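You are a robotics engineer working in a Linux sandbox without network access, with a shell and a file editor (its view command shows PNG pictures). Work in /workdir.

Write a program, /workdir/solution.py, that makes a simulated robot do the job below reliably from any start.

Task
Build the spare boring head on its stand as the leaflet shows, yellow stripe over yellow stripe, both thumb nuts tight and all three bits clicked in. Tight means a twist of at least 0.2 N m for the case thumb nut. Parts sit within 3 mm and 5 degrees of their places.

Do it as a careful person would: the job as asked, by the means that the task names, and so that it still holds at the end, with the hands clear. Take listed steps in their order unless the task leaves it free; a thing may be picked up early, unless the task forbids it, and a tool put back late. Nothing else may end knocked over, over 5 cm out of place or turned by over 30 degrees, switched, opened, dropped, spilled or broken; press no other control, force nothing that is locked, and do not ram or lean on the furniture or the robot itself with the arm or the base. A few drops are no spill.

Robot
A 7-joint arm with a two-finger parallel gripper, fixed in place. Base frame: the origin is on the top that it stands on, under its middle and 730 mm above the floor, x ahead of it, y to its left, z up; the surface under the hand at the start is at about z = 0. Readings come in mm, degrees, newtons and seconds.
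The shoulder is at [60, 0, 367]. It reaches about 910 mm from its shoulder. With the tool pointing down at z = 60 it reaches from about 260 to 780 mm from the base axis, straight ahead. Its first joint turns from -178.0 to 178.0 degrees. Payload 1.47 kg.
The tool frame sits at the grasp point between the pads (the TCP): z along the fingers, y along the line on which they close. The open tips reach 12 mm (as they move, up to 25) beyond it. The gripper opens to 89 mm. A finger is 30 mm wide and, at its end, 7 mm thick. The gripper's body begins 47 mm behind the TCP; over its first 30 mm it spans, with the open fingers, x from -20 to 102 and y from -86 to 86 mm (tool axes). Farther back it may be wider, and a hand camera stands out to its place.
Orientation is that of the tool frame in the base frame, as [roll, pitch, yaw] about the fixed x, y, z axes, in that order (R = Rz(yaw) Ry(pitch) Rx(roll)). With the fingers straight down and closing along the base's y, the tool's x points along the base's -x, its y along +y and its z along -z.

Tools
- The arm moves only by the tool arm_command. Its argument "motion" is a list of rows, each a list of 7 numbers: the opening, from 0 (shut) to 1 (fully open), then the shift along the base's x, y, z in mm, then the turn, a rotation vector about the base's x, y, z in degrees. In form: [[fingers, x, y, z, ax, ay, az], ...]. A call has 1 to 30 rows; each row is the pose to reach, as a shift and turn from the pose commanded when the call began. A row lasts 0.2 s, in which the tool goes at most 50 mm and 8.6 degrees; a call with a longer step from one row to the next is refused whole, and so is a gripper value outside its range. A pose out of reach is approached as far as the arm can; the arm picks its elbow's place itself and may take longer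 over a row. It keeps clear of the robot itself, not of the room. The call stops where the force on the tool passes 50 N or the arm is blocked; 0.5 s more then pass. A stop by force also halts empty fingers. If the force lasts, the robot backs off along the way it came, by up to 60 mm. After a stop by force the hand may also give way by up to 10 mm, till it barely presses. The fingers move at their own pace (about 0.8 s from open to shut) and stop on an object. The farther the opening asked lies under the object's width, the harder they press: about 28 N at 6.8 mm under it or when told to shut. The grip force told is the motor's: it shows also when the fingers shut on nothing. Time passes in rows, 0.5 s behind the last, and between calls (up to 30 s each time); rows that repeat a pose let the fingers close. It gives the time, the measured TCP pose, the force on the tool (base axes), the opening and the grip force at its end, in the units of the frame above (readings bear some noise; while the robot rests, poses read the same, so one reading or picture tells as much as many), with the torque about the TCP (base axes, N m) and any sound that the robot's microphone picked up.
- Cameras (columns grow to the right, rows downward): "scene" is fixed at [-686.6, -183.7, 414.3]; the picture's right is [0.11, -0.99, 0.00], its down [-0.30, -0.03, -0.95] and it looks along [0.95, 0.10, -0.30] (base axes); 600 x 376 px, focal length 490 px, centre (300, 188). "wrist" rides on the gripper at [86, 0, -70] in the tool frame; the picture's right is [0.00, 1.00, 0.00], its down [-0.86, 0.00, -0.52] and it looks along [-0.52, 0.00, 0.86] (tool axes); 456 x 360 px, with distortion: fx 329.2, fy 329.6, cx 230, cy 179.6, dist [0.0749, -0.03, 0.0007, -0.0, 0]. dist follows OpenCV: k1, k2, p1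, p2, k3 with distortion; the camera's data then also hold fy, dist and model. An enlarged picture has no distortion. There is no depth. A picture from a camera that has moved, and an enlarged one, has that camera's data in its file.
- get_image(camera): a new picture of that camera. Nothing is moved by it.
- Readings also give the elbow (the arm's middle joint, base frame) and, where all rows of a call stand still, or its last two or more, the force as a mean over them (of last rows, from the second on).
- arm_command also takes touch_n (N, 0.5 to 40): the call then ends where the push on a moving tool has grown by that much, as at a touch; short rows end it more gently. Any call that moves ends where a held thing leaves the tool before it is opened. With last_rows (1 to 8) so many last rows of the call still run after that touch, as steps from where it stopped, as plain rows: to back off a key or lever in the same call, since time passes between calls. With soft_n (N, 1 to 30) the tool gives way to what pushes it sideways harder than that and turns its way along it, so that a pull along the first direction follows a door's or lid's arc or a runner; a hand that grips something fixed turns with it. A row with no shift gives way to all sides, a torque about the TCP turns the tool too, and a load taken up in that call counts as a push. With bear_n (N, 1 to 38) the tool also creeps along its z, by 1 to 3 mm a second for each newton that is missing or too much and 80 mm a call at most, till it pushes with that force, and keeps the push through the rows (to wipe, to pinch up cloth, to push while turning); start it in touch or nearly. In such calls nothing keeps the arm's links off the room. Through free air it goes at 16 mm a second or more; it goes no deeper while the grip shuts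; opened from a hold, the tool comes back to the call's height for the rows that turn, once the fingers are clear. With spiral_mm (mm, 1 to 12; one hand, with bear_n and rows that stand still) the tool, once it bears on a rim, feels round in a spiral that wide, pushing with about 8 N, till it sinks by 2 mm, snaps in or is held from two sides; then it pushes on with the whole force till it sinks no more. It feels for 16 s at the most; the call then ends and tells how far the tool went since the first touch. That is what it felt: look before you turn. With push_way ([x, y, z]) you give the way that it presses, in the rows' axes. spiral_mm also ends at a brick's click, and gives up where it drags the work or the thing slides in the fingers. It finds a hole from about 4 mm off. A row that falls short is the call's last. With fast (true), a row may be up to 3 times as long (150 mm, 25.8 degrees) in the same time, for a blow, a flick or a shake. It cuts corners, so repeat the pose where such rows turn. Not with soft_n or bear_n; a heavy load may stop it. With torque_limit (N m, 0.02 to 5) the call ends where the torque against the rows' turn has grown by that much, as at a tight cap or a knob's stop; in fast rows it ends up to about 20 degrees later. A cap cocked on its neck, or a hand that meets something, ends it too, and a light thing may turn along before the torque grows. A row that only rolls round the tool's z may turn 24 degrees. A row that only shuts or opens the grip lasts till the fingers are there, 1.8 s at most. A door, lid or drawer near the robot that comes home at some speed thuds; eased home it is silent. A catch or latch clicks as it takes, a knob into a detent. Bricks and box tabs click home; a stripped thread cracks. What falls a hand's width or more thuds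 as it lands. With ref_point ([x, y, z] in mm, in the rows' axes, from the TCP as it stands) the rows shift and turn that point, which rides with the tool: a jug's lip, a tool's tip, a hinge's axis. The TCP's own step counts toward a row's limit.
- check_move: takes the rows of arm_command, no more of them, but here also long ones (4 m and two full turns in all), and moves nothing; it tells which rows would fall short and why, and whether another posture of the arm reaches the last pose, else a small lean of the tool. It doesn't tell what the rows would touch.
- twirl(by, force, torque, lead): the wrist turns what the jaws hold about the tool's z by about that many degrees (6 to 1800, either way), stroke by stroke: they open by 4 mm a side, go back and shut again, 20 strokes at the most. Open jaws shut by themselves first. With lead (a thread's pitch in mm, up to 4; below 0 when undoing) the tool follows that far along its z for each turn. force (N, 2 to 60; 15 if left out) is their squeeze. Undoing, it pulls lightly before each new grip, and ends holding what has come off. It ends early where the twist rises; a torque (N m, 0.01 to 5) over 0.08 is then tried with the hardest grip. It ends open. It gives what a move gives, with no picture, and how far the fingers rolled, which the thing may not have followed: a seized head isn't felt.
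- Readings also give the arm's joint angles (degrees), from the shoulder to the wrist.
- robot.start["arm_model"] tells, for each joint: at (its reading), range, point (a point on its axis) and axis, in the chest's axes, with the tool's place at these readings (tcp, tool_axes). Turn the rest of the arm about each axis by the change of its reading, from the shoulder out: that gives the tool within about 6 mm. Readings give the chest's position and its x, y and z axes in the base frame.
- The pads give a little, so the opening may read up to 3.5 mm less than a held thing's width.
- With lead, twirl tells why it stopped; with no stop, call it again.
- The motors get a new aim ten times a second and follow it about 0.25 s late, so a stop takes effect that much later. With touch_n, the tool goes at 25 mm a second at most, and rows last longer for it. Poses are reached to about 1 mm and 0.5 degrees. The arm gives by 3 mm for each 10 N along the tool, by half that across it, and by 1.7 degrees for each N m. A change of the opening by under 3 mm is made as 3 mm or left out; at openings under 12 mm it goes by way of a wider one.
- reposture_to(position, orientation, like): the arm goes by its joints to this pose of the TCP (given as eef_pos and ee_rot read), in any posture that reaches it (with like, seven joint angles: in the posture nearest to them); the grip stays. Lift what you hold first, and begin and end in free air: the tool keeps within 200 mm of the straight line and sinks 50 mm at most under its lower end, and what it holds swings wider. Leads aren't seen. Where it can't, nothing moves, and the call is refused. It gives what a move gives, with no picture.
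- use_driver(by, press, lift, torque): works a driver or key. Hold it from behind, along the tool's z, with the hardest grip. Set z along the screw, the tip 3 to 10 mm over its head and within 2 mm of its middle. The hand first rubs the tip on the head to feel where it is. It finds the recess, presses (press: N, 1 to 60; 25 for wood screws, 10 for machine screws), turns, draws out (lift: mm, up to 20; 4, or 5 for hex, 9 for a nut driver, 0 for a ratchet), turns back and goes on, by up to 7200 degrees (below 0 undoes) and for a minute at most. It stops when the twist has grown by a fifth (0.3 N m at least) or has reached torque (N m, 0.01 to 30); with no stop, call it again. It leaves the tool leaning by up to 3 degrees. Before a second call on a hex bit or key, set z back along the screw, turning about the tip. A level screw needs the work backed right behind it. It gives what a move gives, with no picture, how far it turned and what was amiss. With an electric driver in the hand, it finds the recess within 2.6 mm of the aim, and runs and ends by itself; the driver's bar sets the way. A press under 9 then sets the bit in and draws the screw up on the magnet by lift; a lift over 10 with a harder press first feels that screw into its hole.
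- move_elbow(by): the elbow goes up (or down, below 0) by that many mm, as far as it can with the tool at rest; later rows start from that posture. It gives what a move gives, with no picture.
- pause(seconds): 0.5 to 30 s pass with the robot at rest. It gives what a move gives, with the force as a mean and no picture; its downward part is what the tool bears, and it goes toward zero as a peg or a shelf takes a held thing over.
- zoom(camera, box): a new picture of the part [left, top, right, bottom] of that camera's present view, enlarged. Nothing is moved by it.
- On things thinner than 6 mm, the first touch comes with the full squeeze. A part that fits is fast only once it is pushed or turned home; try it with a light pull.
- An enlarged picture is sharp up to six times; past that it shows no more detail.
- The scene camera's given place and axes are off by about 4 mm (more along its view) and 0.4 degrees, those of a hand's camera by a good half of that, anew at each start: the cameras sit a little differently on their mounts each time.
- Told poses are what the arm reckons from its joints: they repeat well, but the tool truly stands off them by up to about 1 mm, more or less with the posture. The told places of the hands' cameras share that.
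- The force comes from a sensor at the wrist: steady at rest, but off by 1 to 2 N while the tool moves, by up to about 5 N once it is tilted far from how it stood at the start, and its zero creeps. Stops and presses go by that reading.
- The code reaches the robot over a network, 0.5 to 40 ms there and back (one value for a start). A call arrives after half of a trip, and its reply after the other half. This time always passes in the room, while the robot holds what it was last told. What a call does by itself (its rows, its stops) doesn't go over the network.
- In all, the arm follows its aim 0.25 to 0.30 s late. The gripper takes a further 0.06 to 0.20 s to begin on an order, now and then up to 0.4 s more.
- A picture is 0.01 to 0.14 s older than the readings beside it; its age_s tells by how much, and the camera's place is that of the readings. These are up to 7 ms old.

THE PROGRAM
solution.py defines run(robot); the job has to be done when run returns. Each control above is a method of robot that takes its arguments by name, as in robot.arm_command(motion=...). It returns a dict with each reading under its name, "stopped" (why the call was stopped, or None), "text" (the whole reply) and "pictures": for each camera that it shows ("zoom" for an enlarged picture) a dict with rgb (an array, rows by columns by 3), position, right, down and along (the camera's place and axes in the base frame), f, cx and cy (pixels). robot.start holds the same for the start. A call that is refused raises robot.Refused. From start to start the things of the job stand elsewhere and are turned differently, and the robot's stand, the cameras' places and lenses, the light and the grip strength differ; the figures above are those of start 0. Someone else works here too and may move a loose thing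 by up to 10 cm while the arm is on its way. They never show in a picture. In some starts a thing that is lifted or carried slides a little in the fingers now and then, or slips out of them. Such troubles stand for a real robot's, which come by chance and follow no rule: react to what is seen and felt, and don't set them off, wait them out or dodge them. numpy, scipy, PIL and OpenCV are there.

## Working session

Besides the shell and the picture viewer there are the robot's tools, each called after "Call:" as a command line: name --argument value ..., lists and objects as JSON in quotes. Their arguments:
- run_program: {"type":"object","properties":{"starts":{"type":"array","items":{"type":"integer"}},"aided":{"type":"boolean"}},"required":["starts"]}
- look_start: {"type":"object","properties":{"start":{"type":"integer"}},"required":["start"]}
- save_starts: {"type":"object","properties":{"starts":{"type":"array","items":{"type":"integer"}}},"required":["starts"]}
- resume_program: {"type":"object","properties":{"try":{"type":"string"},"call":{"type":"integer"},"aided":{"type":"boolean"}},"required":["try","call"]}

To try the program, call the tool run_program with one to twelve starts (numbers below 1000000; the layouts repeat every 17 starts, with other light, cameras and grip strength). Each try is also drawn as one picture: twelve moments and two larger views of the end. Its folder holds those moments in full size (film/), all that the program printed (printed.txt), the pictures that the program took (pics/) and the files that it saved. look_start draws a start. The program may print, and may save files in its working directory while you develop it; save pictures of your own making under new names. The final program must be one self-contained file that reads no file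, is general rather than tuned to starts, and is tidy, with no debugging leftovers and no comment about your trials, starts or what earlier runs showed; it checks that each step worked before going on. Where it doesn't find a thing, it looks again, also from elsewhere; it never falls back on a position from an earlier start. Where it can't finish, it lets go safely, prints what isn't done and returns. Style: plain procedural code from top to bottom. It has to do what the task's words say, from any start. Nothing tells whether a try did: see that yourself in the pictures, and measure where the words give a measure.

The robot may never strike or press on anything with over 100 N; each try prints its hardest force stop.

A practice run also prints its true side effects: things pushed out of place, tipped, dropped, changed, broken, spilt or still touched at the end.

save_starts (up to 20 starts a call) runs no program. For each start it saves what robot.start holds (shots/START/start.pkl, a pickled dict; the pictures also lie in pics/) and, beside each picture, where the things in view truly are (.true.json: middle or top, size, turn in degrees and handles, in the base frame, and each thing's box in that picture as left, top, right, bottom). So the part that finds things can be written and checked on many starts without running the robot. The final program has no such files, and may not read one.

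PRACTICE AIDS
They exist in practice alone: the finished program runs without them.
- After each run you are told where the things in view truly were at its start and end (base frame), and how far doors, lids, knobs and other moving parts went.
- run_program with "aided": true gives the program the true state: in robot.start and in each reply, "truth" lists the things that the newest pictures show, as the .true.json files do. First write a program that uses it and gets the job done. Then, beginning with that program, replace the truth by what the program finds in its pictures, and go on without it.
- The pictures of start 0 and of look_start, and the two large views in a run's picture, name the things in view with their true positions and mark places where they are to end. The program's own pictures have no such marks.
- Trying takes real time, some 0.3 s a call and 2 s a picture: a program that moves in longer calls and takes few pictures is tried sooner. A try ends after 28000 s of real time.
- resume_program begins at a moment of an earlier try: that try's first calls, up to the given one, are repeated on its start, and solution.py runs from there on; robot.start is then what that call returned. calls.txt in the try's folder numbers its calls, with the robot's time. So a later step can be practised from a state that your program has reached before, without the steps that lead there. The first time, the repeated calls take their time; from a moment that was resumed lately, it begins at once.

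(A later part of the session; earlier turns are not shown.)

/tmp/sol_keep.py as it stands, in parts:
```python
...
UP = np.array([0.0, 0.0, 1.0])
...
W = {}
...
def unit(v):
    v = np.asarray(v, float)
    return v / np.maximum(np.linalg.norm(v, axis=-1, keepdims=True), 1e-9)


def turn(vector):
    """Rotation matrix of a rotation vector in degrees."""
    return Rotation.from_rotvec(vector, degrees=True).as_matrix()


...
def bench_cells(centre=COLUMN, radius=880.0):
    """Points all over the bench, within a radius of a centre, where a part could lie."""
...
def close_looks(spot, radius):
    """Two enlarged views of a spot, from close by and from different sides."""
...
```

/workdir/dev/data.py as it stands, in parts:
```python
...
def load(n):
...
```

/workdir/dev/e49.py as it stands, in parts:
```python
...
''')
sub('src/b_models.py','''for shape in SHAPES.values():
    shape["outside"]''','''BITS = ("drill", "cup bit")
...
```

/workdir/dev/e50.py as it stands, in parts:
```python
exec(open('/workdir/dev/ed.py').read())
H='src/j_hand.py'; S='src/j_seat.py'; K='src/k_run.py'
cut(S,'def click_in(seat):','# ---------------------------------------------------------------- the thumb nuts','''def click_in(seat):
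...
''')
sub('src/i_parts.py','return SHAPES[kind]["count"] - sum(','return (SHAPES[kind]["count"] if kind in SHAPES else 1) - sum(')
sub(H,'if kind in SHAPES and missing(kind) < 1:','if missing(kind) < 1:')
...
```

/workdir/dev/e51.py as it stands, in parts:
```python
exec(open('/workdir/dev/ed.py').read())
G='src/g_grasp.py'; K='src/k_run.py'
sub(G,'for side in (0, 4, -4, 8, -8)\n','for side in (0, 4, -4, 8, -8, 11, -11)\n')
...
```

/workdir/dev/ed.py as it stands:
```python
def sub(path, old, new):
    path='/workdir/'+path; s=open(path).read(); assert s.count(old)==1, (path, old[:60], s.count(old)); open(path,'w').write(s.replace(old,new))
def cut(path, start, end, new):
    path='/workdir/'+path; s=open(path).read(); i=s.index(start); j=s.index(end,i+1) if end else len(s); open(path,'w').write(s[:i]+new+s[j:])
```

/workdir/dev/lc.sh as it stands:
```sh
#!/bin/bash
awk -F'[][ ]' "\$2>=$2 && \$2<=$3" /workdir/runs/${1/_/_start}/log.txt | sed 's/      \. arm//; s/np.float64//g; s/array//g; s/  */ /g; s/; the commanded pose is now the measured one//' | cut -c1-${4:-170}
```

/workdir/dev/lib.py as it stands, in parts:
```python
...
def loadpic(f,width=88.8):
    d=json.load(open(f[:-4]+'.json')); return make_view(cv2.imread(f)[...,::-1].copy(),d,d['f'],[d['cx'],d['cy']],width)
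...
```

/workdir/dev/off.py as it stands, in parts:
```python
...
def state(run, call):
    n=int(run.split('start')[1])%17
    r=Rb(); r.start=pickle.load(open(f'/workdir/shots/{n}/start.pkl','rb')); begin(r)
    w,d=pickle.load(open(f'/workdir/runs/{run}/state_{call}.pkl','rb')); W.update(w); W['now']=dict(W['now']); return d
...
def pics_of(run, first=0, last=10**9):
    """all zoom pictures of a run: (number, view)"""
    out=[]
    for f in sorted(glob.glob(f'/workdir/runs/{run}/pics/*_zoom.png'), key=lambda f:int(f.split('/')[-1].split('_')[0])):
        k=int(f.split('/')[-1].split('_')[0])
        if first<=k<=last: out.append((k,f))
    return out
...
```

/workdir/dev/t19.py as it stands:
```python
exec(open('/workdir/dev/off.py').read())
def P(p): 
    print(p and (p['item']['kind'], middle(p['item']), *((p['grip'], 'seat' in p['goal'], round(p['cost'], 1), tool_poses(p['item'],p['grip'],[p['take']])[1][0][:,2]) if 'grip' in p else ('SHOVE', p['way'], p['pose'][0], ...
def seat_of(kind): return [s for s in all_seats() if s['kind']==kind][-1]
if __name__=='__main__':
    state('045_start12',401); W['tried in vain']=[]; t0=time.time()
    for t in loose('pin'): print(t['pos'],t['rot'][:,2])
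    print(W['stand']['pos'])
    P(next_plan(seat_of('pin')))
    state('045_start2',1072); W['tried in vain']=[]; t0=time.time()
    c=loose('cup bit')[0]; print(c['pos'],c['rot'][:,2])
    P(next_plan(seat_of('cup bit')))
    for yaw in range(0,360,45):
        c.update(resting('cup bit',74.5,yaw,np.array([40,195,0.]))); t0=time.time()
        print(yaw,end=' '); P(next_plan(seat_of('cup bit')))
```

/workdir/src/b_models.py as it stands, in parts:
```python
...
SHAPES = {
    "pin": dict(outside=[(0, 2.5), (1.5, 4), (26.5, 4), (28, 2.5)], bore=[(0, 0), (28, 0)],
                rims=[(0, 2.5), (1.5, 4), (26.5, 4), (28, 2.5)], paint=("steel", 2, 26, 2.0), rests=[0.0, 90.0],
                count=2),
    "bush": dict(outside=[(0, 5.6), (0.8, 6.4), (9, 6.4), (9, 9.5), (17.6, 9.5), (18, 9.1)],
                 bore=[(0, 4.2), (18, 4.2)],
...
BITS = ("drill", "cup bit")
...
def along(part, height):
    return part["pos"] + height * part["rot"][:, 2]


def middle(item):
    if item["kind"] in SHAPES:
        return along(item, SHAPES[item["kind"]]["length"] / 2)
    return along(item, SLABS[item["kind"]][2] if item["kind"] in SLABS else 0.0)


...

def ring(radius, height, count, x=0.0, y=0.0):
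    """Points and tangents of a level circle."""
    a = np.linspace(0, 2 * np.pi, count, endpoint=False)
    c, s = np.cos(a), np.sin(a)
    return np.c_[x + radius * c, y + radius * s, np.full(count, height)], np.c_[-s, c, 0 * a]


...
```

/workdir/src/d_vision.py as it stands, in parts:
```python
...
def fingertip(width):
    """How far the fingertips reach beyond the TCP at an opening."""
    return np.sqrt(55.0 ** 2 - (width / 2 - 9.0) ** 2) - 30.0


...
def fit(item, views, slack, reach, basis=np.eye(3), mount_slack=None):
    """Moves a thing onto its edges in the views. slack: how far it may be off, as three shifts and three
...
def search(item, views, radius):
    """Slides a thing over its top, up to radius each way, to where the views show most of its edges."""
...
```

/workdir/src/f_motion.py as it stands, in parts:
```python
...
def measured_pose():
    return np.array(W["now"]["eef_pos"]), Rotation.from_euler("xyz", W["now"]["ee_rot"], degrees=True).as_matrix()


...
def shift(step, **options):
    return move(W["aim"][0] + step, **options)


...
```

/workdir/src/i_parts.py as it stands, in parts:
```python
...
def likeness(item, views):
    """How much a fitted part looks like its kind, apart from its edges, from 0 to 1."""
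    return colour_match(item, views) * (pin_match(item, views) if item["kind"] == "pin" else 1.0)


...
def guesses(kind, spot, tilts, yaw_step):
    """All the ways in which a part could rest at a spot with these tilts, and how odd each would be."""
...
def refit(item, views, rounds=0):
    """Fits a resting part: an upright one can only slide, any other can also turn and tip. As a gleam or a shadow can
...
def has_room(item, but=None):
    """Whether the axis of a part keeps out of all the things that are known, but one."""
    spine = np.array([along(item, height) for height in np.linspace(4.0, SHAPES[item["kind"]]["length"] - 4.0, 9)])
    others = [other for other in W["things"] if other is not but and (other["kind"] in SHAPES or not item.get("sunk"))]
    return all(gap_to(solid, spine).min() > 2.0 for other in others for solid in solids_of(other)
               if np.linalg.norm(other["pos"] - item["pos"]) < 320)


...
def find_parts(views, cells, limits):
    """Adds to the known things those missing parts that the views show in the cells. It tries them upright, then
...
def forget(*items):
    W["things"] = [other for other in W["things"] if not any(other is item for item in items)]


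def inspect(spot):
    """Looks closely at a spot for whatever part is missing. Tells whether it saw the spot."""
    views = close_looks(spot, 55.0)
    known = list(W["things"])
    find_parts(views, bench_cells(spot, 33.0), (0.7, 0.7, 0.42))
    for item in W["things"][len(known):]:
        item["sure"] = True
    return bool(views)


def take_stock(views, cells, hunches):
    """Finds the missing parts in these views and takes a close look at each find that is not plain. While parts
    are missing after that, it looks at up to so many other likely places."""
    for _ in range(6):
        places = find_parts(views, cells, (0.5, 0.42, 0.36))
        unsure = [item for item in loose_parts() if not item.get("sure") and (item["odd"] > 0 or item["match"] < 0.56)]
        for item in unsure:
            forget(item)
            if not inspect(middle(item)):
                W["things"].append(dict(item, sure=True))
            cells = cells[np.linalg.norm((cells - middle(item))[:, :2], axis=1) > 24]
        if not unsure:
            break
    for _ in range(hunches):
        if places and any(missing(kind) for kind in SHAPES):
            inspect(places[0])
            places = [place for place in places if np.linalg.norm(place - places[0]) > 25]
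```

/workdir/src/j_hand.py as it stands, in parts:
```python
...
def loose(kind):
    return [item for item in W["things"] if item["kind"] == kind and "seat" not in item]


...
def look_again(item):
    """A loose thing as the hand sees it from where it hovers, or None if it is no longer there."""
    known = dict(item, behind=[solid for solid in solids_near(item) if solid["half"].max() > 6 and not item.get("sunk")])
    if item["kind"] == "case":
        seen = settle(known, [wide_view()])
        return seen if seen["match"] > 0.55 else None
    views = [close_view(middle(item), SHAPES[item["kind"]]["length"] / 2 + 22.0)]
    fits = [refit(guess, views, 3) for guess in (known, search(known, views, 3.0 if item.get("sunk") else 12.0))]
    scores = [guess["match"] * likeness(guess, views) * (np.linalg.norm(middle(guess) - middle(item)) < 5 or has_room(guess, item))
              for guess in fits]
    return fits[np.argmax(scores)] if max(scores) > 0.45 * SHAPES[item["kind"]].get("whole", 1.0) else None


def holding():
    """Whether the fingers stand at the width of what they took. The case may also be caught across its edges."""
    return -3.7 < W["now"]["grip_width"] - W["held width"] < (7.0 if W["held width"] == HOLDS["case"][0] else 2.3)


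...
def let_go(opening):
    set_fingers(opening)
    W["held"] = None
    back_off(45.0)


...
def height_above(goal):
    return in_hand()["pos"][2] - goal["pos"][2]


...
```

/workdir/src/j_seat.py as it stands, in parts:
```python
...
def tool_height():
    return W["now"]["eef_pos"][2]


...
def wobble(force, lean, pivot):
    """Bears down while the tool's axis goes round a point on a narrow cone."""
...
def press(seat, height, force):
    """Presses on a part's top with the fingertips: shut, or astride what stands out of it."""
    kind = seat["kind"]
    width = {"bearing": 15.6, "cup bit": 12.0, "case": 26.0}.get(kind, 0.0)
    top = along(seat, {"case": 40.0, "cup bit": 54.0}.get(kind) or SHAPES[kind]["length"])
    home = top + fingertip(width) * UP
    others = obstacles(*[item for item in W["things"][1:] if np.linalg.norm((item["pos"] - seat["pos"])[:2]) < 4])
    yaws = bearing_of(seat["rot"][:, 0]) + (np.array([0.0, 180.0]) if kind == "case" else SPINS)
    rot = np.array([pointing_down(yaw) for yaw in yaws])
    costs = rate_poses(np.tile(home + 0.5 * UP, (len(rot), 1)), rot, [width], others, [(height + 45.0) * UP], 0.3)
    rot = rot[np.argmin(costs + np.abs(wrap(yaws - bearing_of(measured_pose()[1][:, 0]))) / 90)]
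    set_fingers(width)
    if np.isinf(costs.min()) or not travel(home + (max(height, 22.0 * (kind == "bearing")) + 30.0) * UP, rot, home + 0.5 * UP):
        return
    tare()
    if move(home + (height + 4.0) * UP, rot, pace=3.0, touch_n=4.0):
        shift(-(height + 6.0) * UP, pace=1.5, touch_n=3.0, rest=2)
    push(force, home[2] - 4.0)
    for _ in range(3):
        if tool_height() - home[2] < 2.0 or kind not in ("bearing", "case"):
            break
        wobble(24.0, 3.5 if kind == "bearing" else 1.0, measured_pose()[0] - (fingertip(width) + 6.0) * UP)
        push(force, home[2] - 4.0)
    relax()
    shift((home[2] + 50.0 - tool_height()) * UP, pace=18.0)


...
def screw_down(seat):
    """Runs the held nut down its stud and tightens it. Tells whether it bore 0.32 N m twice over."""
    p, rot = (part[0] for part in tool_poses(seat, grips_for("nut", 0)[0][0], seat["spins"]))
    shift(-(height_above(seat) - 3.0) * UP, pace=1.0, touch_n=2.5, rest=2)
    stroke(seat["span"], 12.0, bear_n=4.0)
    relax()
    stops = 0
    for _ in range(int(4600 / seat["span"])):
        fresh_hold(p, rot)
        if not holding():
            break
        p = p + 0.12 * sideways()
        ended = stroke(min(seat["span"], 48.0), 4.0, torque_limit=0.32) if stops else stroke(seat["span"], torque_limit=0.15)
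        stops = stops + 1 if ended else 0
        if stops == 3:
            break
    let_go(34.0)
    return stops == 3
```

View /workdir/pics/m.png

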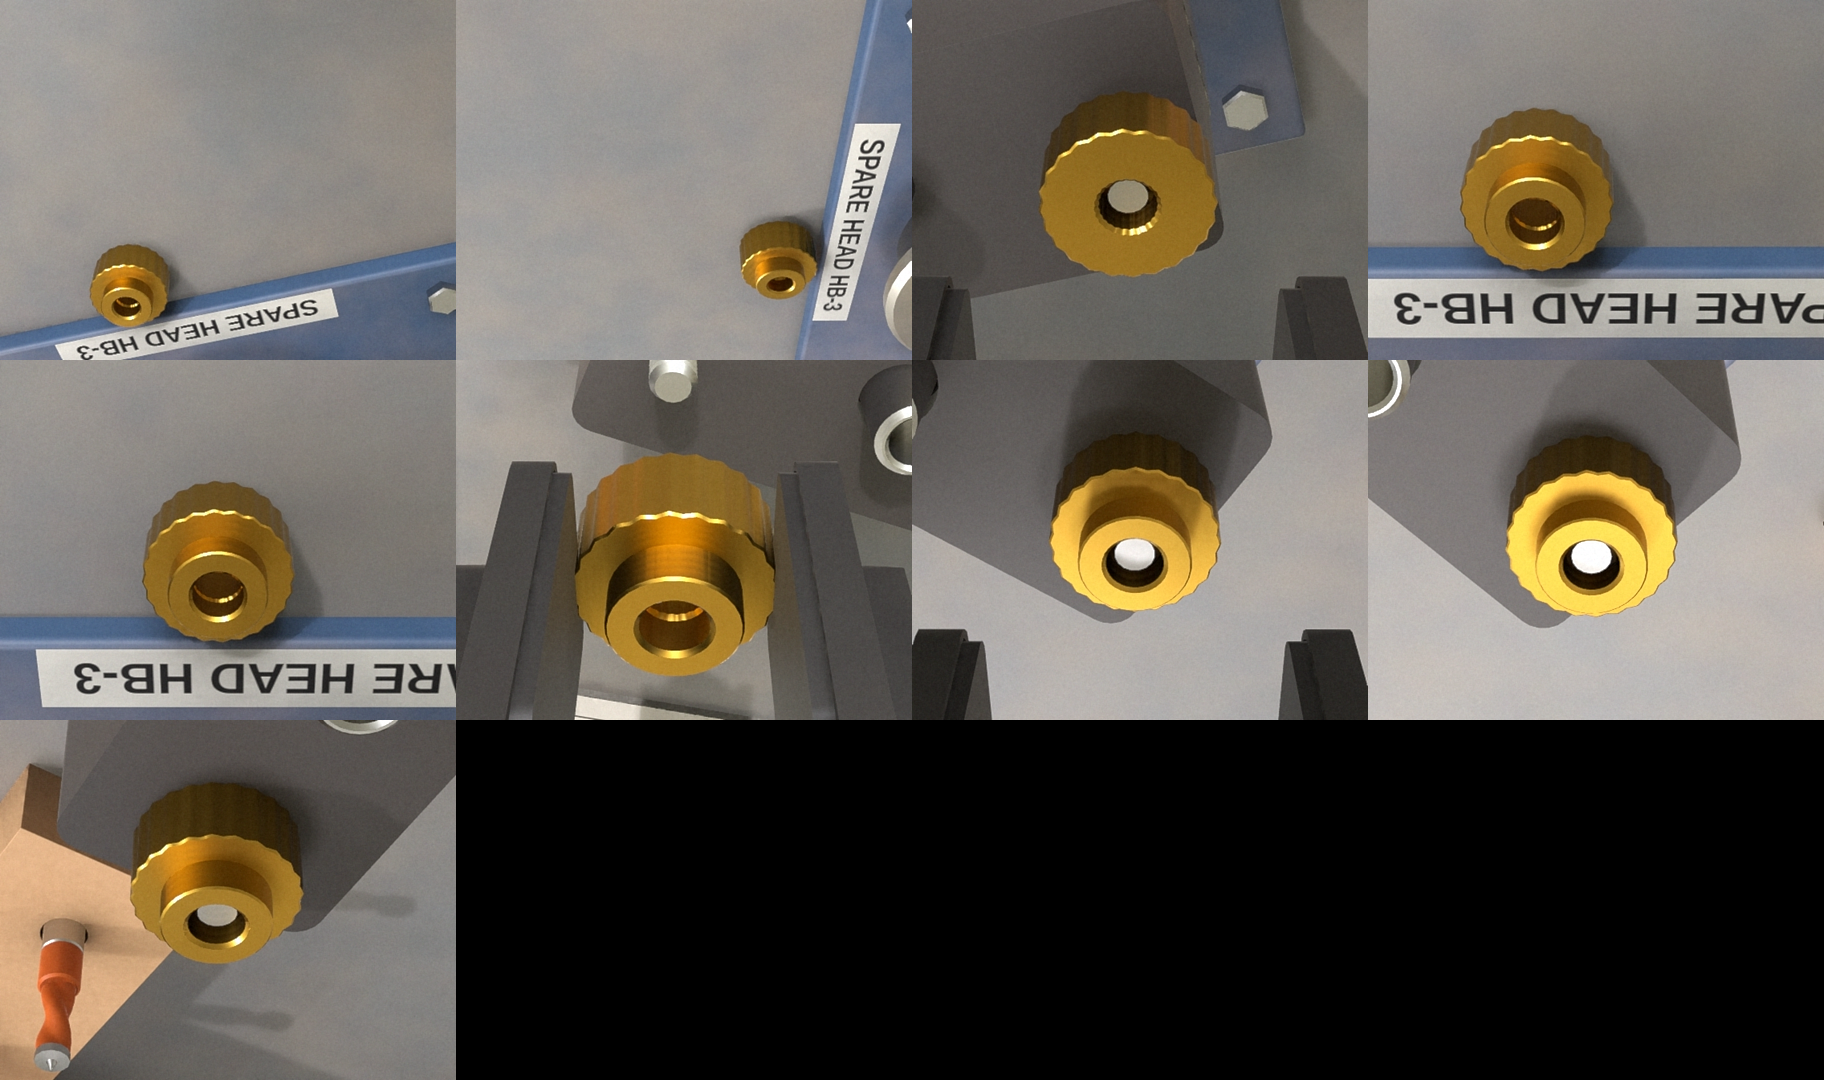

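```bash
cd /workdir; cat > dev/t21.py <<'EOF'
exec(open('/workdir/dev/t19.py').read().split("if __name__")[0])
import collections
def flipped(part): return dict(part, pos=along(part, SHAPES[part["kind"]]["length"]), rot=part["rot"] @ turn([180.0, 0.0, 0.0]))
res=collections.defaultdict(list)
for f in sorted(glob.glob('runs/04[3-9]*/hold_*.pkl')):
    part,view,me,pose,truth=pickle.load(open(f,'rb'))
    if part['kind'] not in ('nut','bush','bearing') or abs(part['rot'][2,2])<.95: continue
    W['mount error']=me; rot=pose[1]
    basis = np.column_stack([unit(np.cross(rot[:, 1], UP)), rot[:, 1], UP]); slack=(0.3, 0.1, 1.5, 0.1, 1.0, 0.0)
    a=fit(part,[view],slack,1.2,basis); b=max((fit(dict(flipped(part),pos=flipped(part)['pos']+d*basis[:,0]),[view],(2,0.1,1.5,.1,1,0),1.2,basis) for d in (-3,0,3)),key=lambda g:g['match'])
    res[part['kind']].append((round(a['match']*likeness(a,[view]),2),round(b['match']*likeness(b,[view]),2),f[5:-4]))
for k,v in res.items():
    v.sort(key=lambda r:r[0]-r[1]); print(k,len(v),[(float(a),float(b),c) for a,b,c in v[:5]], np.median([r[:2] for r in v],axis=0))
run='049_start206'; state(run,806)
Z=[int(l.split()[0]) for l in open(f'runs/{run}/calls.txt') if 'zoom' in l]; PZ=dict(zip(Z,[f for k,f in pics_of(run)]))
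nut=loose('nut')[0]; print(nut['pos'],nut['match'])
for c in ([810],[813],[711,713]):
    V=[loadpic(PZ[z],34.9) for z in c]
    for g in (nut,flipped(nut)):
        s=refit(search(g,V,12.0),V,3); print(c,middle(s),round(s['match'],2),likeness(s,V))
EOF
python3 dev/t21.py
```

```text
Traceback (most recent call last):
  File "/workdir/dev/t21.py", line 11, in <module>
    res[part['kind']].append((round(a['match']*likeness(a,[view]),2),round(b['match']*likeness(b,[view]),2),f[5:-4]))
                                               ~~~~~~~~^^^^^^^^^^
  File "<string>", line 1408, in likeness
  File "<string>", line 1378, in colour_match
  File "<string>", line 460, in tints
KeyError: 'bench tint'
```

```bash
cd /workdir; sed -n '/^def tints/,/^def /p;/^def make_view/,/^def /p' src/d_vision.py; grep -n "bench tint" src/*.py; sed -i "s/W\['mount error'\]=me; rot=pose\[1\]/W['mount error']=me; rot=pose[1]; W['bench tint']=pickle.load(open(sorted(glob.glob(f.split('hold_')[0]+'state_*.pkl'))[0],'rb'))[0]['bench tint']/" dev/t21.py; python3 dev/t21.py
```

```text
def make_view(rgb, picture, f, centre, width):
    axes = Rotation.from_matrix([picture["right"], picture["down"], picture["along"]]).as_matrix()
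    view = dict(rgb=rgb, place=np.array(picture["position"], float), axes=axes, f=f, centre=np.array(centre) - 0.5)
    free = np.zeros(rgb.shape[:2], np.uint8)
    free[2:-2, 2:-2] = 1
    tip, half = fingertip(width), width / 2
    for side in (-1, 1):
        corners = [(x, side * y, z) for x in (-16, 16)
                   for y, z in ((half + 1.2, tip + 1), (half + 9, tip + 1), (half + 1.2, tip - 66), (half + 40, tip - 66))]
        local = (np.array(corners) - LENS_PLACE - W["mount error"][:3] @ LENS_AXES) @ LENS_AXES.T
        pixels = local[:, :2] / local[:, 2:] * f + view["centre"]
        cv2.fillConvexPoly(free, cv2.convexHull(pixels.round().astype(np.int32)), 0)
    view["open"] = free
    return view


def join_tiles(pictures, width):
def tints(rgb):
    """Brightness, redness and yellowness on a log scale, the last two against the bench's colour."""
    r, g, b = np.moveaxis(np.log(np.asarray(rgb, np.float32) + 6.0), -1, 0)
    return (r + g + b) / 3, r - g - W["bench tint"][0], g - b - W["bench tint"][1]


# ---------------------------------------------------------------- fitting models to edges

def softened(view):
src/d_vision.py:111:    return (r + g + b) / 3, r - g - W["bench tint"][0], g - b - W["bench tint"][1]
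src/e_room.py:89:    W["bench tint"] = np.zeros(2)
src/e_room.py:90:    W["bench tint"] = np.array([np.median(tint[near]) for tint in tints(rgb)[1:]])
nut 30 [(0.28, 0.63, '045_start2/hold_945'), (0.55, 0.64, '049_start206/hold_822'), (0.65, 0.55, '045_start10/hold_799'), (0.73, 0.62, '049_start206/hold_692'), (0.62, 0.5, '045_start10/hold_709')] [0.77 0.57]
bush 45 [(0.59, 0.48, '043_start6/hold_351'), (0.73, 0.6, '045_start2/hold_346'), (0.59, 0.45, '043_start8/hold_449'), (0.76, 0.58, '043_start9/hold_403'), (0.83, 0.61, '043_start8/hold_368')] [0.77 0.41]
bearing 44 [(0.6, 0.58, '047_start215/hold_597'), (0.61, 0.52, '045_start10/hold_551'), (0.77, 0.58, '045_start13/hold_578'), (0.78, 0.56, '045_start13/hold_517'), (0.79, 0.57, '049_start206/hold_396')] [0.89 0.58]
[391.57 218.1   -0.15] 0.4482968777902329
[810] [383.41 220.09   8.83] 0.56 1.0
[810] [382.75 217.54   8.85] 0.74 1.0
[813] [383.14 218.83   8.8 ] 0.64 1.0
[813] [382.92 216.98   8.84] 0.76 1.0
[711, 713] [391.52 217.86   8.76] 0.4 0.894854586129754
[711, 713] [383.87 216.72   8.77] 0.7 1.0
```

```bash
cd /workdir; grep -h "'bear_n': 4.0" runs/04[3-9]*/log.txt | awk '{print $9}' | tr '\n' ' '; grep -h -B1 "'bear_n': 4.0" runs/049*/log.txt | cut -c1-120
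```

```text
133.5] 134.1] 133.9] 134.2] 134.6] 134.2] 134.2] 133.6] 133.5] 134.2] 134.4] 137.2] 133.9] 133.9] 134.0] 134.1] 134.5] 129.9] 134.6] 136.7] [728 982s]      . arm {'touch_n': 2.5} [468.1, 141.9, 135.0] F [-0.5 -0.2  0.5] Mz 0.0 w 25.9 touch
[729 985s]      . arm {'bear_n': 4.0} [467.8, 142.3, 134.5] F [-4.1  0.   4.1] Mz 0.0 w 25.9
--
[825 1129s]      . arm {'touch_n': 2.5} [332.6, 141.7, 142.3] F [0.  0.  0.4] Mz -0.01 w 25.9 touch
[826 1131s]      . arm {'bear_n': 4.0} [332.7, 140.5, 129.9] F [ 2.1 -3.8  1.6] Mz 0.0 w 25.9
--
[864 1073s]      . arm {'touch_n': 2.5} [257.7, 368.2, 135.0] F [ 0.1 -0.1  0.4] Mz -0.01 w 26.0 touch
[865 1076s]      . arm {'bear_n': 4.0} [258.2, 367.8, 134.6] F [-1.  -1.2  3.5] Mz 0.02 w 26.0
--
[974 1242s]      . arm {'touch_n': 2.5} [258.0, 231.9, 137.2] F [-0.1 -0.2  0.7] Mz -0.02 w 25.3 touch
[975 1244s]      . arm {'bear_n': 4.0} [257.9, 232.0, 136.7] F [-1.2 -1.4  3.7] Mz 0.01 w 25.3
```

```bash
cd /workdir; dev/lc.sh 049_220 203 350 110 | grep -v "rep \[" | sed 's/Mz.* w / w/' | awk 'NR>8' | cut -c1-90 | paste - - | column -t -s$'\t' | cut -c1-170
```

```text
bash: column: command not found
```

```bash
cd /workdir; dev/lc.sh 049_220 206 350 130 | grep -v "rep \[" | sed 's/Mz [^ ]* w [^ ]*//; s/ [0-9]*s\]/]/' | cut -c1-80 | awk 'NR<22 || NR>52' | paste - - 
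```

```text
[206] {'touch_n': 5.0} [271.8, 345.9, 101.3] F [ 0. -0.4 0.3] 	[206] carry True
[207] {'touch_n': 4.0} [272.1, 346.1, 96.2] F [ 0.2 -0.1 0.3]  touch	[208] [272.1, 346.0, 96.2] F [-0.3 -0.4 4.5] 
[209] [272.2, 346.0, 96.1] F [-0.9 -1. 6.7] 	[210] [272.0, 346.0, 95.7] F [-0.4 0.1 7. ] 
[211] [272.0, 345.9, 95.2] F [-0.5 0.2 6.9] 	[212] [271.9, 346.0, 94.7] F [ 0.7 -0.7 8.2] 
[213] [272.0, 346.1, 94.7] F [-0.2 0.1 4.2] 	[214] [272.0, 346.2, 94.7] F [0.1 0.2 0.5] 
[215] {'touch_n': 4.0} [272.1, 346.2, 94.7] F [0.1 0.2 0.6]  touch	[216] [272.0, 346.1, 94.6] F [-0.3 -0.1 4.6] 
[217] [272.0, 346.1, 94.6] F [-0.7 -0.1 8.4] 	[218] [272.0, 346.1, 94.2] F [ 0.2 -1.5 13.8] 
[219] [272.1, 346.1, 92.5] F [ 0. -1. 15.] 	[220] [272.1, 346.2, 92.5] F [-0.9 -2.3 18.9] 
[221] [272.1, 346.3, 92.0] F [-1.5 -2.9 20.1] 	[222] [272.0, 346.3, 92.1] F [-1. -1.6 20.2] 
[223] [271.9, 346.2, 90.9] F [-1.2 -1.3 20.3] 	[224] [272.0, 346.3, 90.9] F [-0.1 2.2 4.8] 
[225] [272.0, 346.3, 90.9] F [0. 1.5 3.5] 	[256] work_down True
[257] [271.7, 346.8, 85.5] F [-0.4 -0.3 0.4] 	[258] [271.5, 346.5, 130.7] F [-0.7 -0.3 0.4] 
[260] [271.5, 346.6, 130.6] F [-0.5 -0.1 0.2] 	[264] height 7.8 0.7 SEAT true-est [-0.3 0.3 7. ] tilt 1 vs 0.0
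[265] [287.1, 412.4, 176.6] F [-0.6 -0.1 0.8] 	[268] {'touch_n': 4.0} [269.9, 349.8, 108.1] F [ 0.3 0.2 -0.2] 
[269] {'touch_n': 3.0} [270.4, 350.2, 102.7] F [ 0.2 0. -0.1]  touch	[270] [270.4, 350.1, 102.5] F [0.1 0.1 3.2] 
[271] [270.4, 350.1, 102.5] F [-0.6 -0.2 7.4] 	[272] [270.3, 350.1, 102.4] F [-0.1 -1.8 13.6] 
[273] [270.4, 350.2, 102.4] F [-0.6 -1.7 17.4] 	[274] [270.7, 350.5, 102.2] F [-0.6 -1.6 20.4] 
[275] [271.0, 351.1, 101.2] F [-0.4 -1. 22.5] 	[276] [270.6, 350.7, 100.4] F [ 0.2 -0.6 24.8] 
[277] [270.9, 350.7, 100.2] F [-1.5 -2.1 30.8] 	[278] [270.8, 350.6, 100.0] F [-0.4 -2.7 31.1] 
[279] [270.8, 350.5, 99.9] F [-0.5 -2. 32.6] 	[280] [270.6, 350.4, 99.9] F [ 0.8 0.6 10.9] 
[281] [270.7, 350.5, 99.9] F [0.1 1.1 5.8] 	[282] [270.7, 350.3, 100.1] F [0.5 1.1 2.3] 
[283] [270.7, 350.2, 100.2] F [-0.1 0. 0.9] 	[284] [270.9, 350.3, 145.8] F [ 0.2 0.1 -0.1] 
[284] press None	[286] [270.9, 350.1, 145.7] F [ 0.2 -0.1 -0.2] 
[290] height 4.4 0.9 SEAT true-est [-0.3 0.3 4. ] tilt 3 vs 0.0	[291] [286.6, 412.8, 176.2] F [ 0.3 -0.1 -0.6] 
[294] {'touch_n': 4.0} [269.5, 349.8, 104.4] F [ 0. 0.3 -0.1] 	[295] {'touch_n': 3.0} [269.5, 349.8, 100.2] F [ 0.1 -0.1 0.4]  touch
[296] [269.5, 349.8, 100.1] F [-0.2 -0.1 3.7] 	[297] [269.6, 349.9, 100.1] F [-1.2 -2. 8.9] 
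[298] [269.6, 349.9, 100.0] F [-2.1 -1.9 14.2] 	[299] [269.6, 349.9, 99.9] F [-1.1 -2.6 17.8] 
[300] [269.7, 349.8, 99.8] F [-1.4 -2.6 21.7] 	[301] [270.1, 349.7, 99.4] F [-1.6 -2.8 25.1] 
[302] [270.0, 349.6, 99.4] F [-1.1 -3.5 29.5] 	[303] [269.9, 349.5, 99.3] F [-1.6 -3.2 34.7] 
[304] [269.9, 349.4, 99.1] F [-2.1 -3.4 38.7] 	[305] [270.0, 349.1, 98.8] F [-2.7 -3.6 42.6] 
[306] [269.9, 348.9, 98.6] F [-2.1 -1.7 41.4] 	[307] [269.9, 348.9, 98.3] F [-2.5 -2.5 43.8] 
[308] [269.9, 349.2, 98.4] F [ 1.8 0.5 15.8] 	[309] [269.9, 349.1, 98.6] F [1.6 1.8 5.9] 
[310] [269.8, 348.7, 98.6] F [-0.2 0.3 3.3] 	[311] [269.8, 348.6, 98.7] F [0.4 1.6 2.3] 
[312] [269.1, 348.1, 99.1] F [ 0.1 0.1 -0.3] 	[313] [269.4, 348.6, 146.4] F [ 0.2 0.2 -0.4] 
[313] press None	[315] [269.5, 348.6, 146.2] F [ 0.2 0. -0.5] 
[319] height 2.1 0.82 SEAT true-est [0.7 0.3 3. ] tilt 4 vs 0.0	[320] [286.9, 412.7, 176.5] F [ 0. -0.1 -0.2] 
[323] {'touch_n': 4.0} [270.3, 349.9, 102.7] F [0.6 0.6 0.1] 	[324] {'touch_n': 3.0} [269.9, 349.0, 99.1] F [0.4 0.1 1. ]  touch
[325] [270.0, 349.1, 99.0] F [-0.5 -1.1 5.1] 	[326] [269.9, 349.1, 98.9] F [ 0.2 -2.3 9. ] 
[327] [269.9, 349.1, 98.9] F [-0.9 -3.6 15.5] 	[328] [269.9, 349.0, 98.8] F [-0.9 -2.4 18.5] 
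[329] [269.8, 348.9, 98.8] F [-1.5 -2.7 22.3] 	[330] [269.8, 348.9, 98.7] F [-1.8 -2.7 26.1] 
[331] [269.8, 348.8, 98.6] F [-3. -3.9 32.7] 	[332] [269.9, 348.8, 98.2] F [-1.3 -2.9 35.1] 
[333] [269.8, 348.7, 98.0] F [-1.9 -3.2 39. ] 	[334] [269.7, 348.6, 97.7] F [-2.4 -3.2 42.9] 
[335] [269.7, 348.5, 97.4] F [-2.4 -3.4 42.9] 	[336] [269.6, 348.4, 95.9] F [-1.4 -0.7 39. ] 
[337] [269.6, 348.4, 95.8] F [-1.8 -1.6 42.4] 	[338] [269.6, 348.4, 95.8] F [-2.5 -2.7 45.2] 
[339] [269.8, 348.7, 96.1] F [ 0.4 1.2 16.7] 	[340] [269.4, 348.2, 96.3] F [1.6 2.2 4.7] 
[341] [269.5, 348.3, 96.4] F [0.4 1.6 3.3] 	[342] [269.5, 348.2, 96.4] F [0.7 2.3 2.7] 
[343] [269.0, 347.7, 96.4] F [0.3 0.2 0.7] 	[344] [268.8, 348.2, 146.6] F [0.5 0.7 0. ] 
[344] press None	[346] [268.9, 348.3, 146.4] F [ 0.5 0.6 -0.2] 
[350] height 1.2 0.86 SEAT true-est [-0.3 0.3 0. ] tilt 3 vs 0.0	[350] FILLED pin
[350] STATE 1 pin real 285	[350] plan ('pin', ([297. , 331.2, 24.1]), 0, ([-15. , 14. , -10. , -6.2]), True
```

```bash
cd /workdir; cat > dev/e52.py <<'EOF'
exec(open('/workdir/dev/ed.py').read())
H='src/j_hand.py'; S='src/j_seat.py'; K='src/k_run.py'; I='src/i_parts.py'
sub('src/b_models.py','''def ring(radius''','''def flipped(part):
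    return dict(part, pos=along(part, SHAPES[part["kind"]]["length"]), rot=part["rot"] @ turn([180.0, 0.0, 0.0]))


def ring(radius''')
cut(H,'    fits = [refit(guess, views, 3) for guess in (known','def holding():','''    guesses = [known, search(known, views, 3.0 if item.get("sunk") else 12.0)]
    if 180.0 in SHAPES[item["kind"]]["rests"] and not item.get("sunk"):
        guesses.append(search(flipped(known), views, 12.0))
    fits = [refit(guess, views, 3) for guess in guesses]
    scores = [guess["match"] * likeness(guess, views) * (np.linalg.norm(middle(guess) - middle(item)) < 5 or has_room(guess, item))
              - 0.04 * (guess["rot"][:, 2] @ item["rot"][:, 2] < 0) for guess in fits]
    return fits[np.argmax(scores)] if max(scores) > 0.45 * SHAPES[item["kind"]].get("whole", 1.0) else None


''')
cut(I,'def inspect(spot):','def take_stock','''def inspect(spot, first=True):
    """Looks closely at a spot for whatever part is missing, and once more at a poor find on its fringe. Tells whether
    it saw the spot."""
    views = close_looks(spot, 55.0)
    known = list(W["things"])
    find_parts(views, bench_cells(spot, 33.0), (0.7, 0.7, 0.42))
    for item in W["things"][len(known):]:
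        item["sure"] = True
        if first and item["match"] < 0.56 and np.linalg.norm((middle(item) - spot)[:2]) > 22:
            forget(item)
            if not inspect(middle(item), False):
                W["things"].append(item)
    return bool(views)


''')
sub(S,'''Tells whether it bore 0.32 N m twice over."""''','''Tells whether it bore 0.32 N m twice over. A nut that doesn't
    take the thread is lifted off again."""''')
sub(S,'for _ in range(int(4600 / seat["span"])):','for _ in range(int(4600 / seat["span"]) if height_above(seat) > 4.5 else 0):')
sub(S,'''    let_go(34.0)
    return stops == 3''','''    if stops == 3 or not shift(35.0 * UP, pace=3.0, touch_n=10.0):
        let_go(34.0)
    return stops == 3''')
sub(S,'''        if tool_height() - home[2] < 2.0 or kind not in ("bearing", "case"):
            break
        wobble(24.0, 3.5 if kind == "bearing" else 1.0, measured_pose()[0] - (fingertip(width) + 6.0) * UP)
''','''        if tool_height() - home[2] < (2.0 if width else 1.2) or kind in BITS:
            break
        pivot = measured_pose()[0] - (fingertip(width) + (20.0 if kind == "pin" else 6.0)) * UP
        wobble(24.0, {"bearing": 3.5, "case": 1.0}.get(kind, 1.5), pivot)
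''')
EOF
python3 dev/e52.py; python3 dev/build.py dev/w.py
```

```text
(no output)
```

Call:
run_program --starts '[206,216,205,207,211,218]' --aided true

```text
start 206: the program ran to its end; ended at 1438 s after 1008 calls; force stops 0; side effects: none; picture: runs/050_start206/film.png
truly, at the start (base frame, mm): bronze bush middle [837.0, 181.0, 9.0], turned 68.0 degrees; side spindle middle [471.0, 75.0, 30.0], turned -169.0 degrees; needle bearing middle [365.0, 46.0, 6.0], turned -42.0 degrees; bronze bush middle [602.0, 285.0, 9.0], turned 49.0 degrees; drive spindle middle [685.0, 72.0, 34.0], turned -57.0 degrees; needle bearing middle [200.0, 54.0, 6.0], turned -40.0 degrees; bronze bush middle [512.0, 128.0, 9.0], turned 84.0 degrees; side spindle middle [612.0, 323.0, 30.0], turned 179.0 degrees; needle bearing middle [263.0, 28.0, 6.0], turned 100.0 degrees; gear case middle [190.0, 306.0, 20.0], turned 150.0 degrees; case thumb nut middle [745.0, 303.0, 9.0], turned -126.0 degrees; case thumb nut middle [832.0, 224.0, 9.0], turned -84.0 degrees; hinge cup bit middle [27.0, 237.0, 12.0], turned -160.0 degrees; bit holder middle [171.0, 125.0, 11.0], turned 178.0 degrees
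truly, at the end (base frame, mm): side spindle middle [376.0, 145.0, 80.0], turned 124.0 degrees; drive spindle middle [400.0, 139.0, 75.0], turned -46.0 degrees; side spindle middle [424.0, 145.0, 80.0], turned 166.0 degrees; gear case middle [400.0, 143.0, 76.0], turned -180.0 degrees; case thumb nut middle [332.0, 142.0, 105.0], turned -51.0 degrees; case thumb nut middle [468.0, 142.0, 105.0], turned -9.0 degrees; dowel drill middle [424.0, 145.0, 120.0], turned 57.0 degrees; hinge cup bit middle [400.0, 139.0, 120.0], turned 6.0 degrees; dowel drill middle [376.0, 145.0, 120.0], turned 65.0 degrees; leaflet middle [403.0, -156.0, 133.0], turned -173.0 degrees; spindle holder middle [655.0, 187.0, 14.0], turned -180.0 degrees; bit holder middle [170.0, 125.0, 11.0], turned 177.0 degrees
The boring head is built.

start 216: the program ran to its end; ended at 2591 s after 1823 calls; force stops 0; side effects: none; picture: runs/050_start216/film.png
truly, at the start (base frame, mm): bronze bush middle [285.0, 733.0, 9.0], turned -112.0 degrees; side spindle middle [377.0, 487.0, 30.0], turned -59.0 degrees; needle bearing middle [172.0, 199.0, 6.0], turned -24.0 degrees; drive spindle middle [373.0, 695.0, 34.0], turned 84.0 degrees; needle bearing middle [193.0, 140.0, 6.0], turned 67.0 degrees; bronze bush middle [163.0, 722.0, 9.0], turned 175.0 degrees; side spindle middle [105.0, 710.0, 30.0], turned 87.0 degrees; needle bearing middle [373.0, 229.0, 6.0], turned 131.0 degrees; gear case middle [60.0, 265.0, 20.0], turned -93.0 degrees; case thumb nut middle [409.0, 434.0, 9.0], turned -148.0 degrees; case thumb nut middle [210.0, 540.0, 9.0], turned -172.0 degrees; dowel drill middle [292.0, 241.0, 34.0], turned 176.0 degrees; hinge cup bit middle [402.0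, 285.0, 12.0], turned -78.0 degrees; dowel drill middle [288.0, 187.0, 34.0], turned 176.0 degrees; leaflet middle [565.0, 338.0, 133.0], turned -85.0 degrees; bit holder middle [288.0, 187.0, 11.0], turned -94.0 degrees
truly, at the end (base frame, mm): bronze bush middle [255.0, 424.0, 58.0], turned -104.0 degrees; side spindle middle [377.0, 487.0, 30.0], turned -59.0 degrees; needle bearing middle [172.0, 199.0, 6.0], turned -24.0 degrees; bronze bush middle [261.0, 400.0, 56.0], turned -78.0 degrees; drive spindle middle [261.0, 400.0, 75.0], turned -26.0 degrees; needle bearing middle [193.0, 140.0, 6.0], turned 67.0 degrees; bronze bush middle [255.0, 376.0, 56.0], turned 30.0 degrees; side spindle middle [105.0, 710.0, 30.0], turned 87.0 degrees; needle bearing middle [373.0, 229.0, 6.0], turned 131.0 degrees; dowel pin middle [270.0, 450.0, 58.0], turned 52.0 degrees; dowel pin middle [246.0, 350.0, 58.0], turned 21.0 degrees; gear case middle [60.0, 265.0, 20.0], turned -93.0 degrees; case thumb nut middle [409.0, 434.0, 9.0], turned -148.0 degrees; case thumb nut middle [272.0, 590.0, 9.0], turned -171.0 degrees; dowel drill middle [292.0, 241.0, 34.0], turned 176.0 degrees; hinge cup bit middle [411.0, 286.0, 11.0], turned -8.0 degrees
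Not done: drive spindle, side spindle, side spindle, bearing, bearing, bearing, case, nut, nut, drill, drill, cup bit

start 205: the program ran to its end; ended at 2070 s after 1364 calls; force stops 0; side effects: none; picture: runs/050_start205/film.png
truly, at the start (base frame, mm): bronze bush middle [788.0, -87.0, 9.0], turned -139.0 degrees; side spindle middle [721.0, -144.0, 30.0], turned -113.0 degrees; needle bearing middle [483.0, -184.0, 6.0], turned 66.0 degrees; bronze bush middle [639.0, -105.0, 9.0], turned 41.0 degrees; drive spindle middle [662.0, -207.0, 34.0], turned -164.0 degrees; needle bearing middle [381.0, -177.0, 6.0], turned -33.0 degrees; bronze bush middle [614.0, -204.0, 9.0], turned 52.0 degrees; side spindle middle [833.0, 55.0, 30.0], turned 172.0 degrees; needle bearing middle [55.0, -201.0, 6.0], turned 127.0 degrees; gear case middle [194.0, 121.0, 20.0], turned 178.0 degrees; case thumb nut middle [432.0, -171.0, 9.0], turned -135.0 degrees; case thumb nut middle [545.0, -213.0, 9.0], turned -27.0 degrees; dowel drill middle [286.0, -197.0, 34.0], turned 73.0 degrees; hinge cup bit middle [207.0, 11.0, 12.0], turned 89.0 degrees; dowel drill middle [234.0, -182.0, 34.0], turned 73.0 degrees; leaflet middle [435.0, -353.0, 133.0], turned 178.0 degrees
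truly, at the end (base frame, mm): bronze bush middle [376.0, -55.0, 56.0], turned -91.0 degrees; side spindle middle [421.0, -58.0, 81.0], turned -91.0 degrees; needle bearing middle [483.0, -184.0, 6.0], turned 66.0 degrees; bronze bush middle [400.0, -61.0, 57.0], turned 41.0 degrees; drive spindle middle [398.0, -62.0, 76.0], turned -147.0 degrees; needle bearing middle [381.0, -177.0, 6.0], turned -33.0 degrees; bronze bush middle [423.0, -55.0, 58.0], turned 75.0 degrees; side spindle middle [445.0, -53.0, 83.0], turned 57.0 degrees; needle bearing middle [55.0, -201.0, 6.0], turned 127.0 degrees; dowel pin middle [450.0, -70.0, 58.0], turned 23.0 degrees; dowel pin middle [350.0, -46.0, 58.0], turned -124.0 degrees; gear case middle [194.0, 121.0, 20.0], turned 178.0 degrees; case thumb nut middle [432.0, -171.0, 9.0], turned -135.0 degrees; case thumb nut middle [545.0, -213.0, 9.0], turned -27.0 degrees; dowel drill middle [286.0, -197.0, 34.0], turned 73.0 degrees; hinge cup bit middle [207.0, 11.0, 12.0], turned 89.0 degrees
Not done: side spindle, side spindle, bearing, bearing, bearing, case, nut, nut, drill, drill, cup bit

start 207: the program ran to its end; ended at 1215 s after 885 calls; force stops 0; side effects: none; picture: runs/050_start207/film.png
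truly, at the start (base frame, mm): bronze bush middle [251.0, -463.0, 9.0], turned -126.0 degrees; side spindle middle [259.0, -535.0, 30.0], turned 162.0 degrees; needle bearing middle [137.0, -383.0, 6.0], turned -148.0 degrees; bronze bush middle [370.0, -376.0, 9.0], turned 157.0 degrees; drive spindle middle [412.0, -663.0, 34.0], turned -149.0 degrees; needle bearing middle [12.0, -305.0, 6.0], turned -161.0 degrees; bronze bush middle [336.0, -528.0, 9.0], turned 70.0 degrees; side spindle middle [587.0, -588.0, 30.0], turned -65.0 degrees; needle bearing middle [-40.0, -231.0, 6.0], turned -89.0 degrees; dowel pin middle [297.0, -429.0, 14.0], turned -134.0 degrees; dowel pin middle [113.0, -328.0, 14.0], turned -61.0 degrees; gear case middle [207.0, -51.0, 20.0], turned 145.0 degrees; case thumb nut middle [261.0, -651.0, 9.0], turned 2.0 degrees; case thumb nut middle [531.0, -636.0, 9.0], turned 95.0 degrees; dowel drill middle [85.0, -237.0, 34.0], turned 46.0 degrees; hinge cup bit middle [204.0, -164.0, 12.0], turned 132.0 degrees
truly, at the end (base frame, mm): side spindle middle [259.0, -535.0, 30.0], turned 162.0 degrees; needle bearing middle [137.0, -383.0, 6.0], turned -148.0 degrees; bronze bush middle [227.0, -305.0, 57.0], turned 135.0 degrees; drive spindle middle [240.0, -327.0, 77.0], turned -59.0 degrees; needle bearing middle [12.0, -305.0, 6.0], turned -161.0 degrees; bronze bush middle [260.0, -339.0, 56.0], turned 90.0 degrees; side spindle middle [587.0, -588.0, 30.0], turned -65.0 degrees; needle bearing middle [-40.0, -231.0, 6.0], turned -89.0 degrees; dowel pin middle [215.0, -280.0, 58.0], turned 13.0 degrees; gear case middle [207.0, -51.0, 20.0], turned 145.0 degrees; case thumb nut middle [261.0, -651.0, 9.0], turned 2.0 degrees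; case thumb nut middle [531.0, -636.0, 9.0], turned 95.0 degrees; dowel drill middle [85.0, -237.0, 34.0], turned 46.0 degrees; hinge cup bit middle [204.0, -164.0, 12.0], turned 132.0 degrees; dowel drill middle [46.0, -199.0, 34.0], turned 46.0 degrees; bit holder middle [46.0, -199.0, 11.0], turned 136.0 degrees
Not done: drive spindle, side spindle, side spindle, bearing, bearing, bearing, case, nut, nut, drill, drill, cup bit

start 211: the program ran to its end; ended at 1109 s after 808 calls; force stops 0; side effects: none; picture: runs/050_start211/film.png
truly, at the start (base frame, mm): bronze bush middle [326.0, 124.0, 9.0], turned 148.0 degrees; side spindle middle [350.0, 285.0, 30.0], turned -48.0 degrees; needle bearing middle [358.0, -321.0, 6.0], turned 10.0 degrees; drive spindle middle [399.0, -48.0, 34.0], turned 11.0 degrees; needle bearing middle [372.0, -146.0, 6.0], turned -11.0 degrees; bronze bush middle [360.0, 51.0, 9.0], turned 93.0 degrees; side spindle middle [359.0, 11.0, 30.0], turned -119.0 degrees; needle bearing middle [400.0, 2.0, 6.0], turned 80.0 degrees; dowel pin middle [349.0, 183.0, 14.0], turned 156.0 degrees; dowel pin middle [203.0, 121.0, 14.0], turned -173.0 degrees; gear case middle [78.0, -229.0, 20.0], turned -96.0 degrees; case thumb nut middle [327.0, 229.0, 9.0], turned 125.0 degrees; dowel drill middle [282.0, -161.0, 34.0], turned -175.0 degrees; hinge cup bit middle [160.0, -285.0, 12.0], turned -113.0 degrees; dowel drill middle [286.0, -215.0, 34.0], turned -175.0 degrees; leaflet middle [560.0, -25.0, 133.0], turned -83.0 degrees
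truly, at the end (base frame, mm): side spindle middle [255.0, 24.0, 80.0], turned 12.0 degrees; drive spindle middle [261.0, 0.0, 75.0], turned 78.0 degrees; side spindle middle [255.0, -24.0, 80.0], turned -105.0 degrees; gear case middle [258.0, 0.0, 76.0], turned -90.0 degrees; case thumb nut middle [258.0, -68.0, 105.0], turned 138.0 degrees; case thumb nut middle [258.0, 68.0, 105.0], turned -133.0 degrees; dowel drill middle [255.0, -24.0, 120.0], turned -152.0 degrees; hinge cup bit middle [261.0, 0.0, 120.0], turned 95.0 degrees; dowel drill middle [255.0, 24.0, 120.0], turned -76.0 degrees; spindle holder middle [213.0, 255.0, 14.0], turned -90.0 degrees; leaflet middle [560.0, -25.0, 133.0], turned -83.0 degrees; bit holder middle [286.0, -215.0, 11.0], turned -85.0 degrees
The boring head is built.

start 218: the program ran to its end; ended at 1345 s after 969 calls; force stops 0; side effects: none; picture: runs/050_start218/film.png
truly, at the start (base frame, mm): side spindle middle [260.0, 57.0, 30.0], turned 73.0 degrees; needle bearing middle [-71.0, -470.0, 6.0], turned -63.0 degrees; bronze bush middle [453.0, -119.0, 9.0], turned -31.0 degrees; drive spindle middle [560.0, -30.0, 34.0], turned 65.0 degrees; needle bearing middle [194.0, -393.0, 6.0], turned -128.0 degrees; bronze bush middle [409.0, 205.0, 9.0], turned 19.0 degrees; side spindle middle [344.0, -57.0, 30.0], turned -107.0 degrees; needle bearing middle [4.0, -507.0, 6.0], turned 47.0 degrees; dowel pin middle [388.0, 172.0, 14.0], turned -98.0 degrees; dowel pin middle [433.0, -73.0, 14.0], turned 58.0 degrees; gear case middle [-93.0, -215.0, 20.0], turned -170.0 degrees; case thumb nut middle [272.0, -314.0, 9.0], turned 81.0 degrees; dowel drill middle [115.0, -341.0, 34.0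], turned 130.0 degrees; hinge cup bit middle [-4.0, -323.0, 12.0], turned 141.0 degrees; dowel drill middle [73.0, -375.0, 34.0], turned 130.0 degrees; spindle holder middle [331.0, 30.0, 14.0], turned -135.0 degrees
truly, at the end (base frame, mm): side spindle middle [197.0, -163.0, 80.0], turned 55.0 degrees; drive spindle middle [185.0, -185.0, 75.0], turned 58.0 degrees; side spindle middle [163.0, -197.0, 80.0], turned 80.0 degrees; gear case middle [183.0, -182.0, 76.0], turned -135.0 degrees; case thumb nut middle [231.0, -134.0, 105.0], turned 41.0 degrees; case thumb nut middle [134.0, -231.0, 105.0], turned -173.0 degrees; dowel drill middle [197.0, -163.0, 120.0], turned -141.0 degrees; hinge cup bit middle [185.0, -185.0, 120.0], turned -143.0 degrees; dowel drill middle [163.0, -197.0, 120.0], turned -141.0 degrees; bit holder middle [73.0, -375.0, 11.0], turned -140.0 degrees; leaflet middle [415.0, -365.0, 133.0], turned -134.0 degrees; spindle holder middle [331.0, 30.0, 14.0], turned -135.0 degrees
The boring head is built.
```

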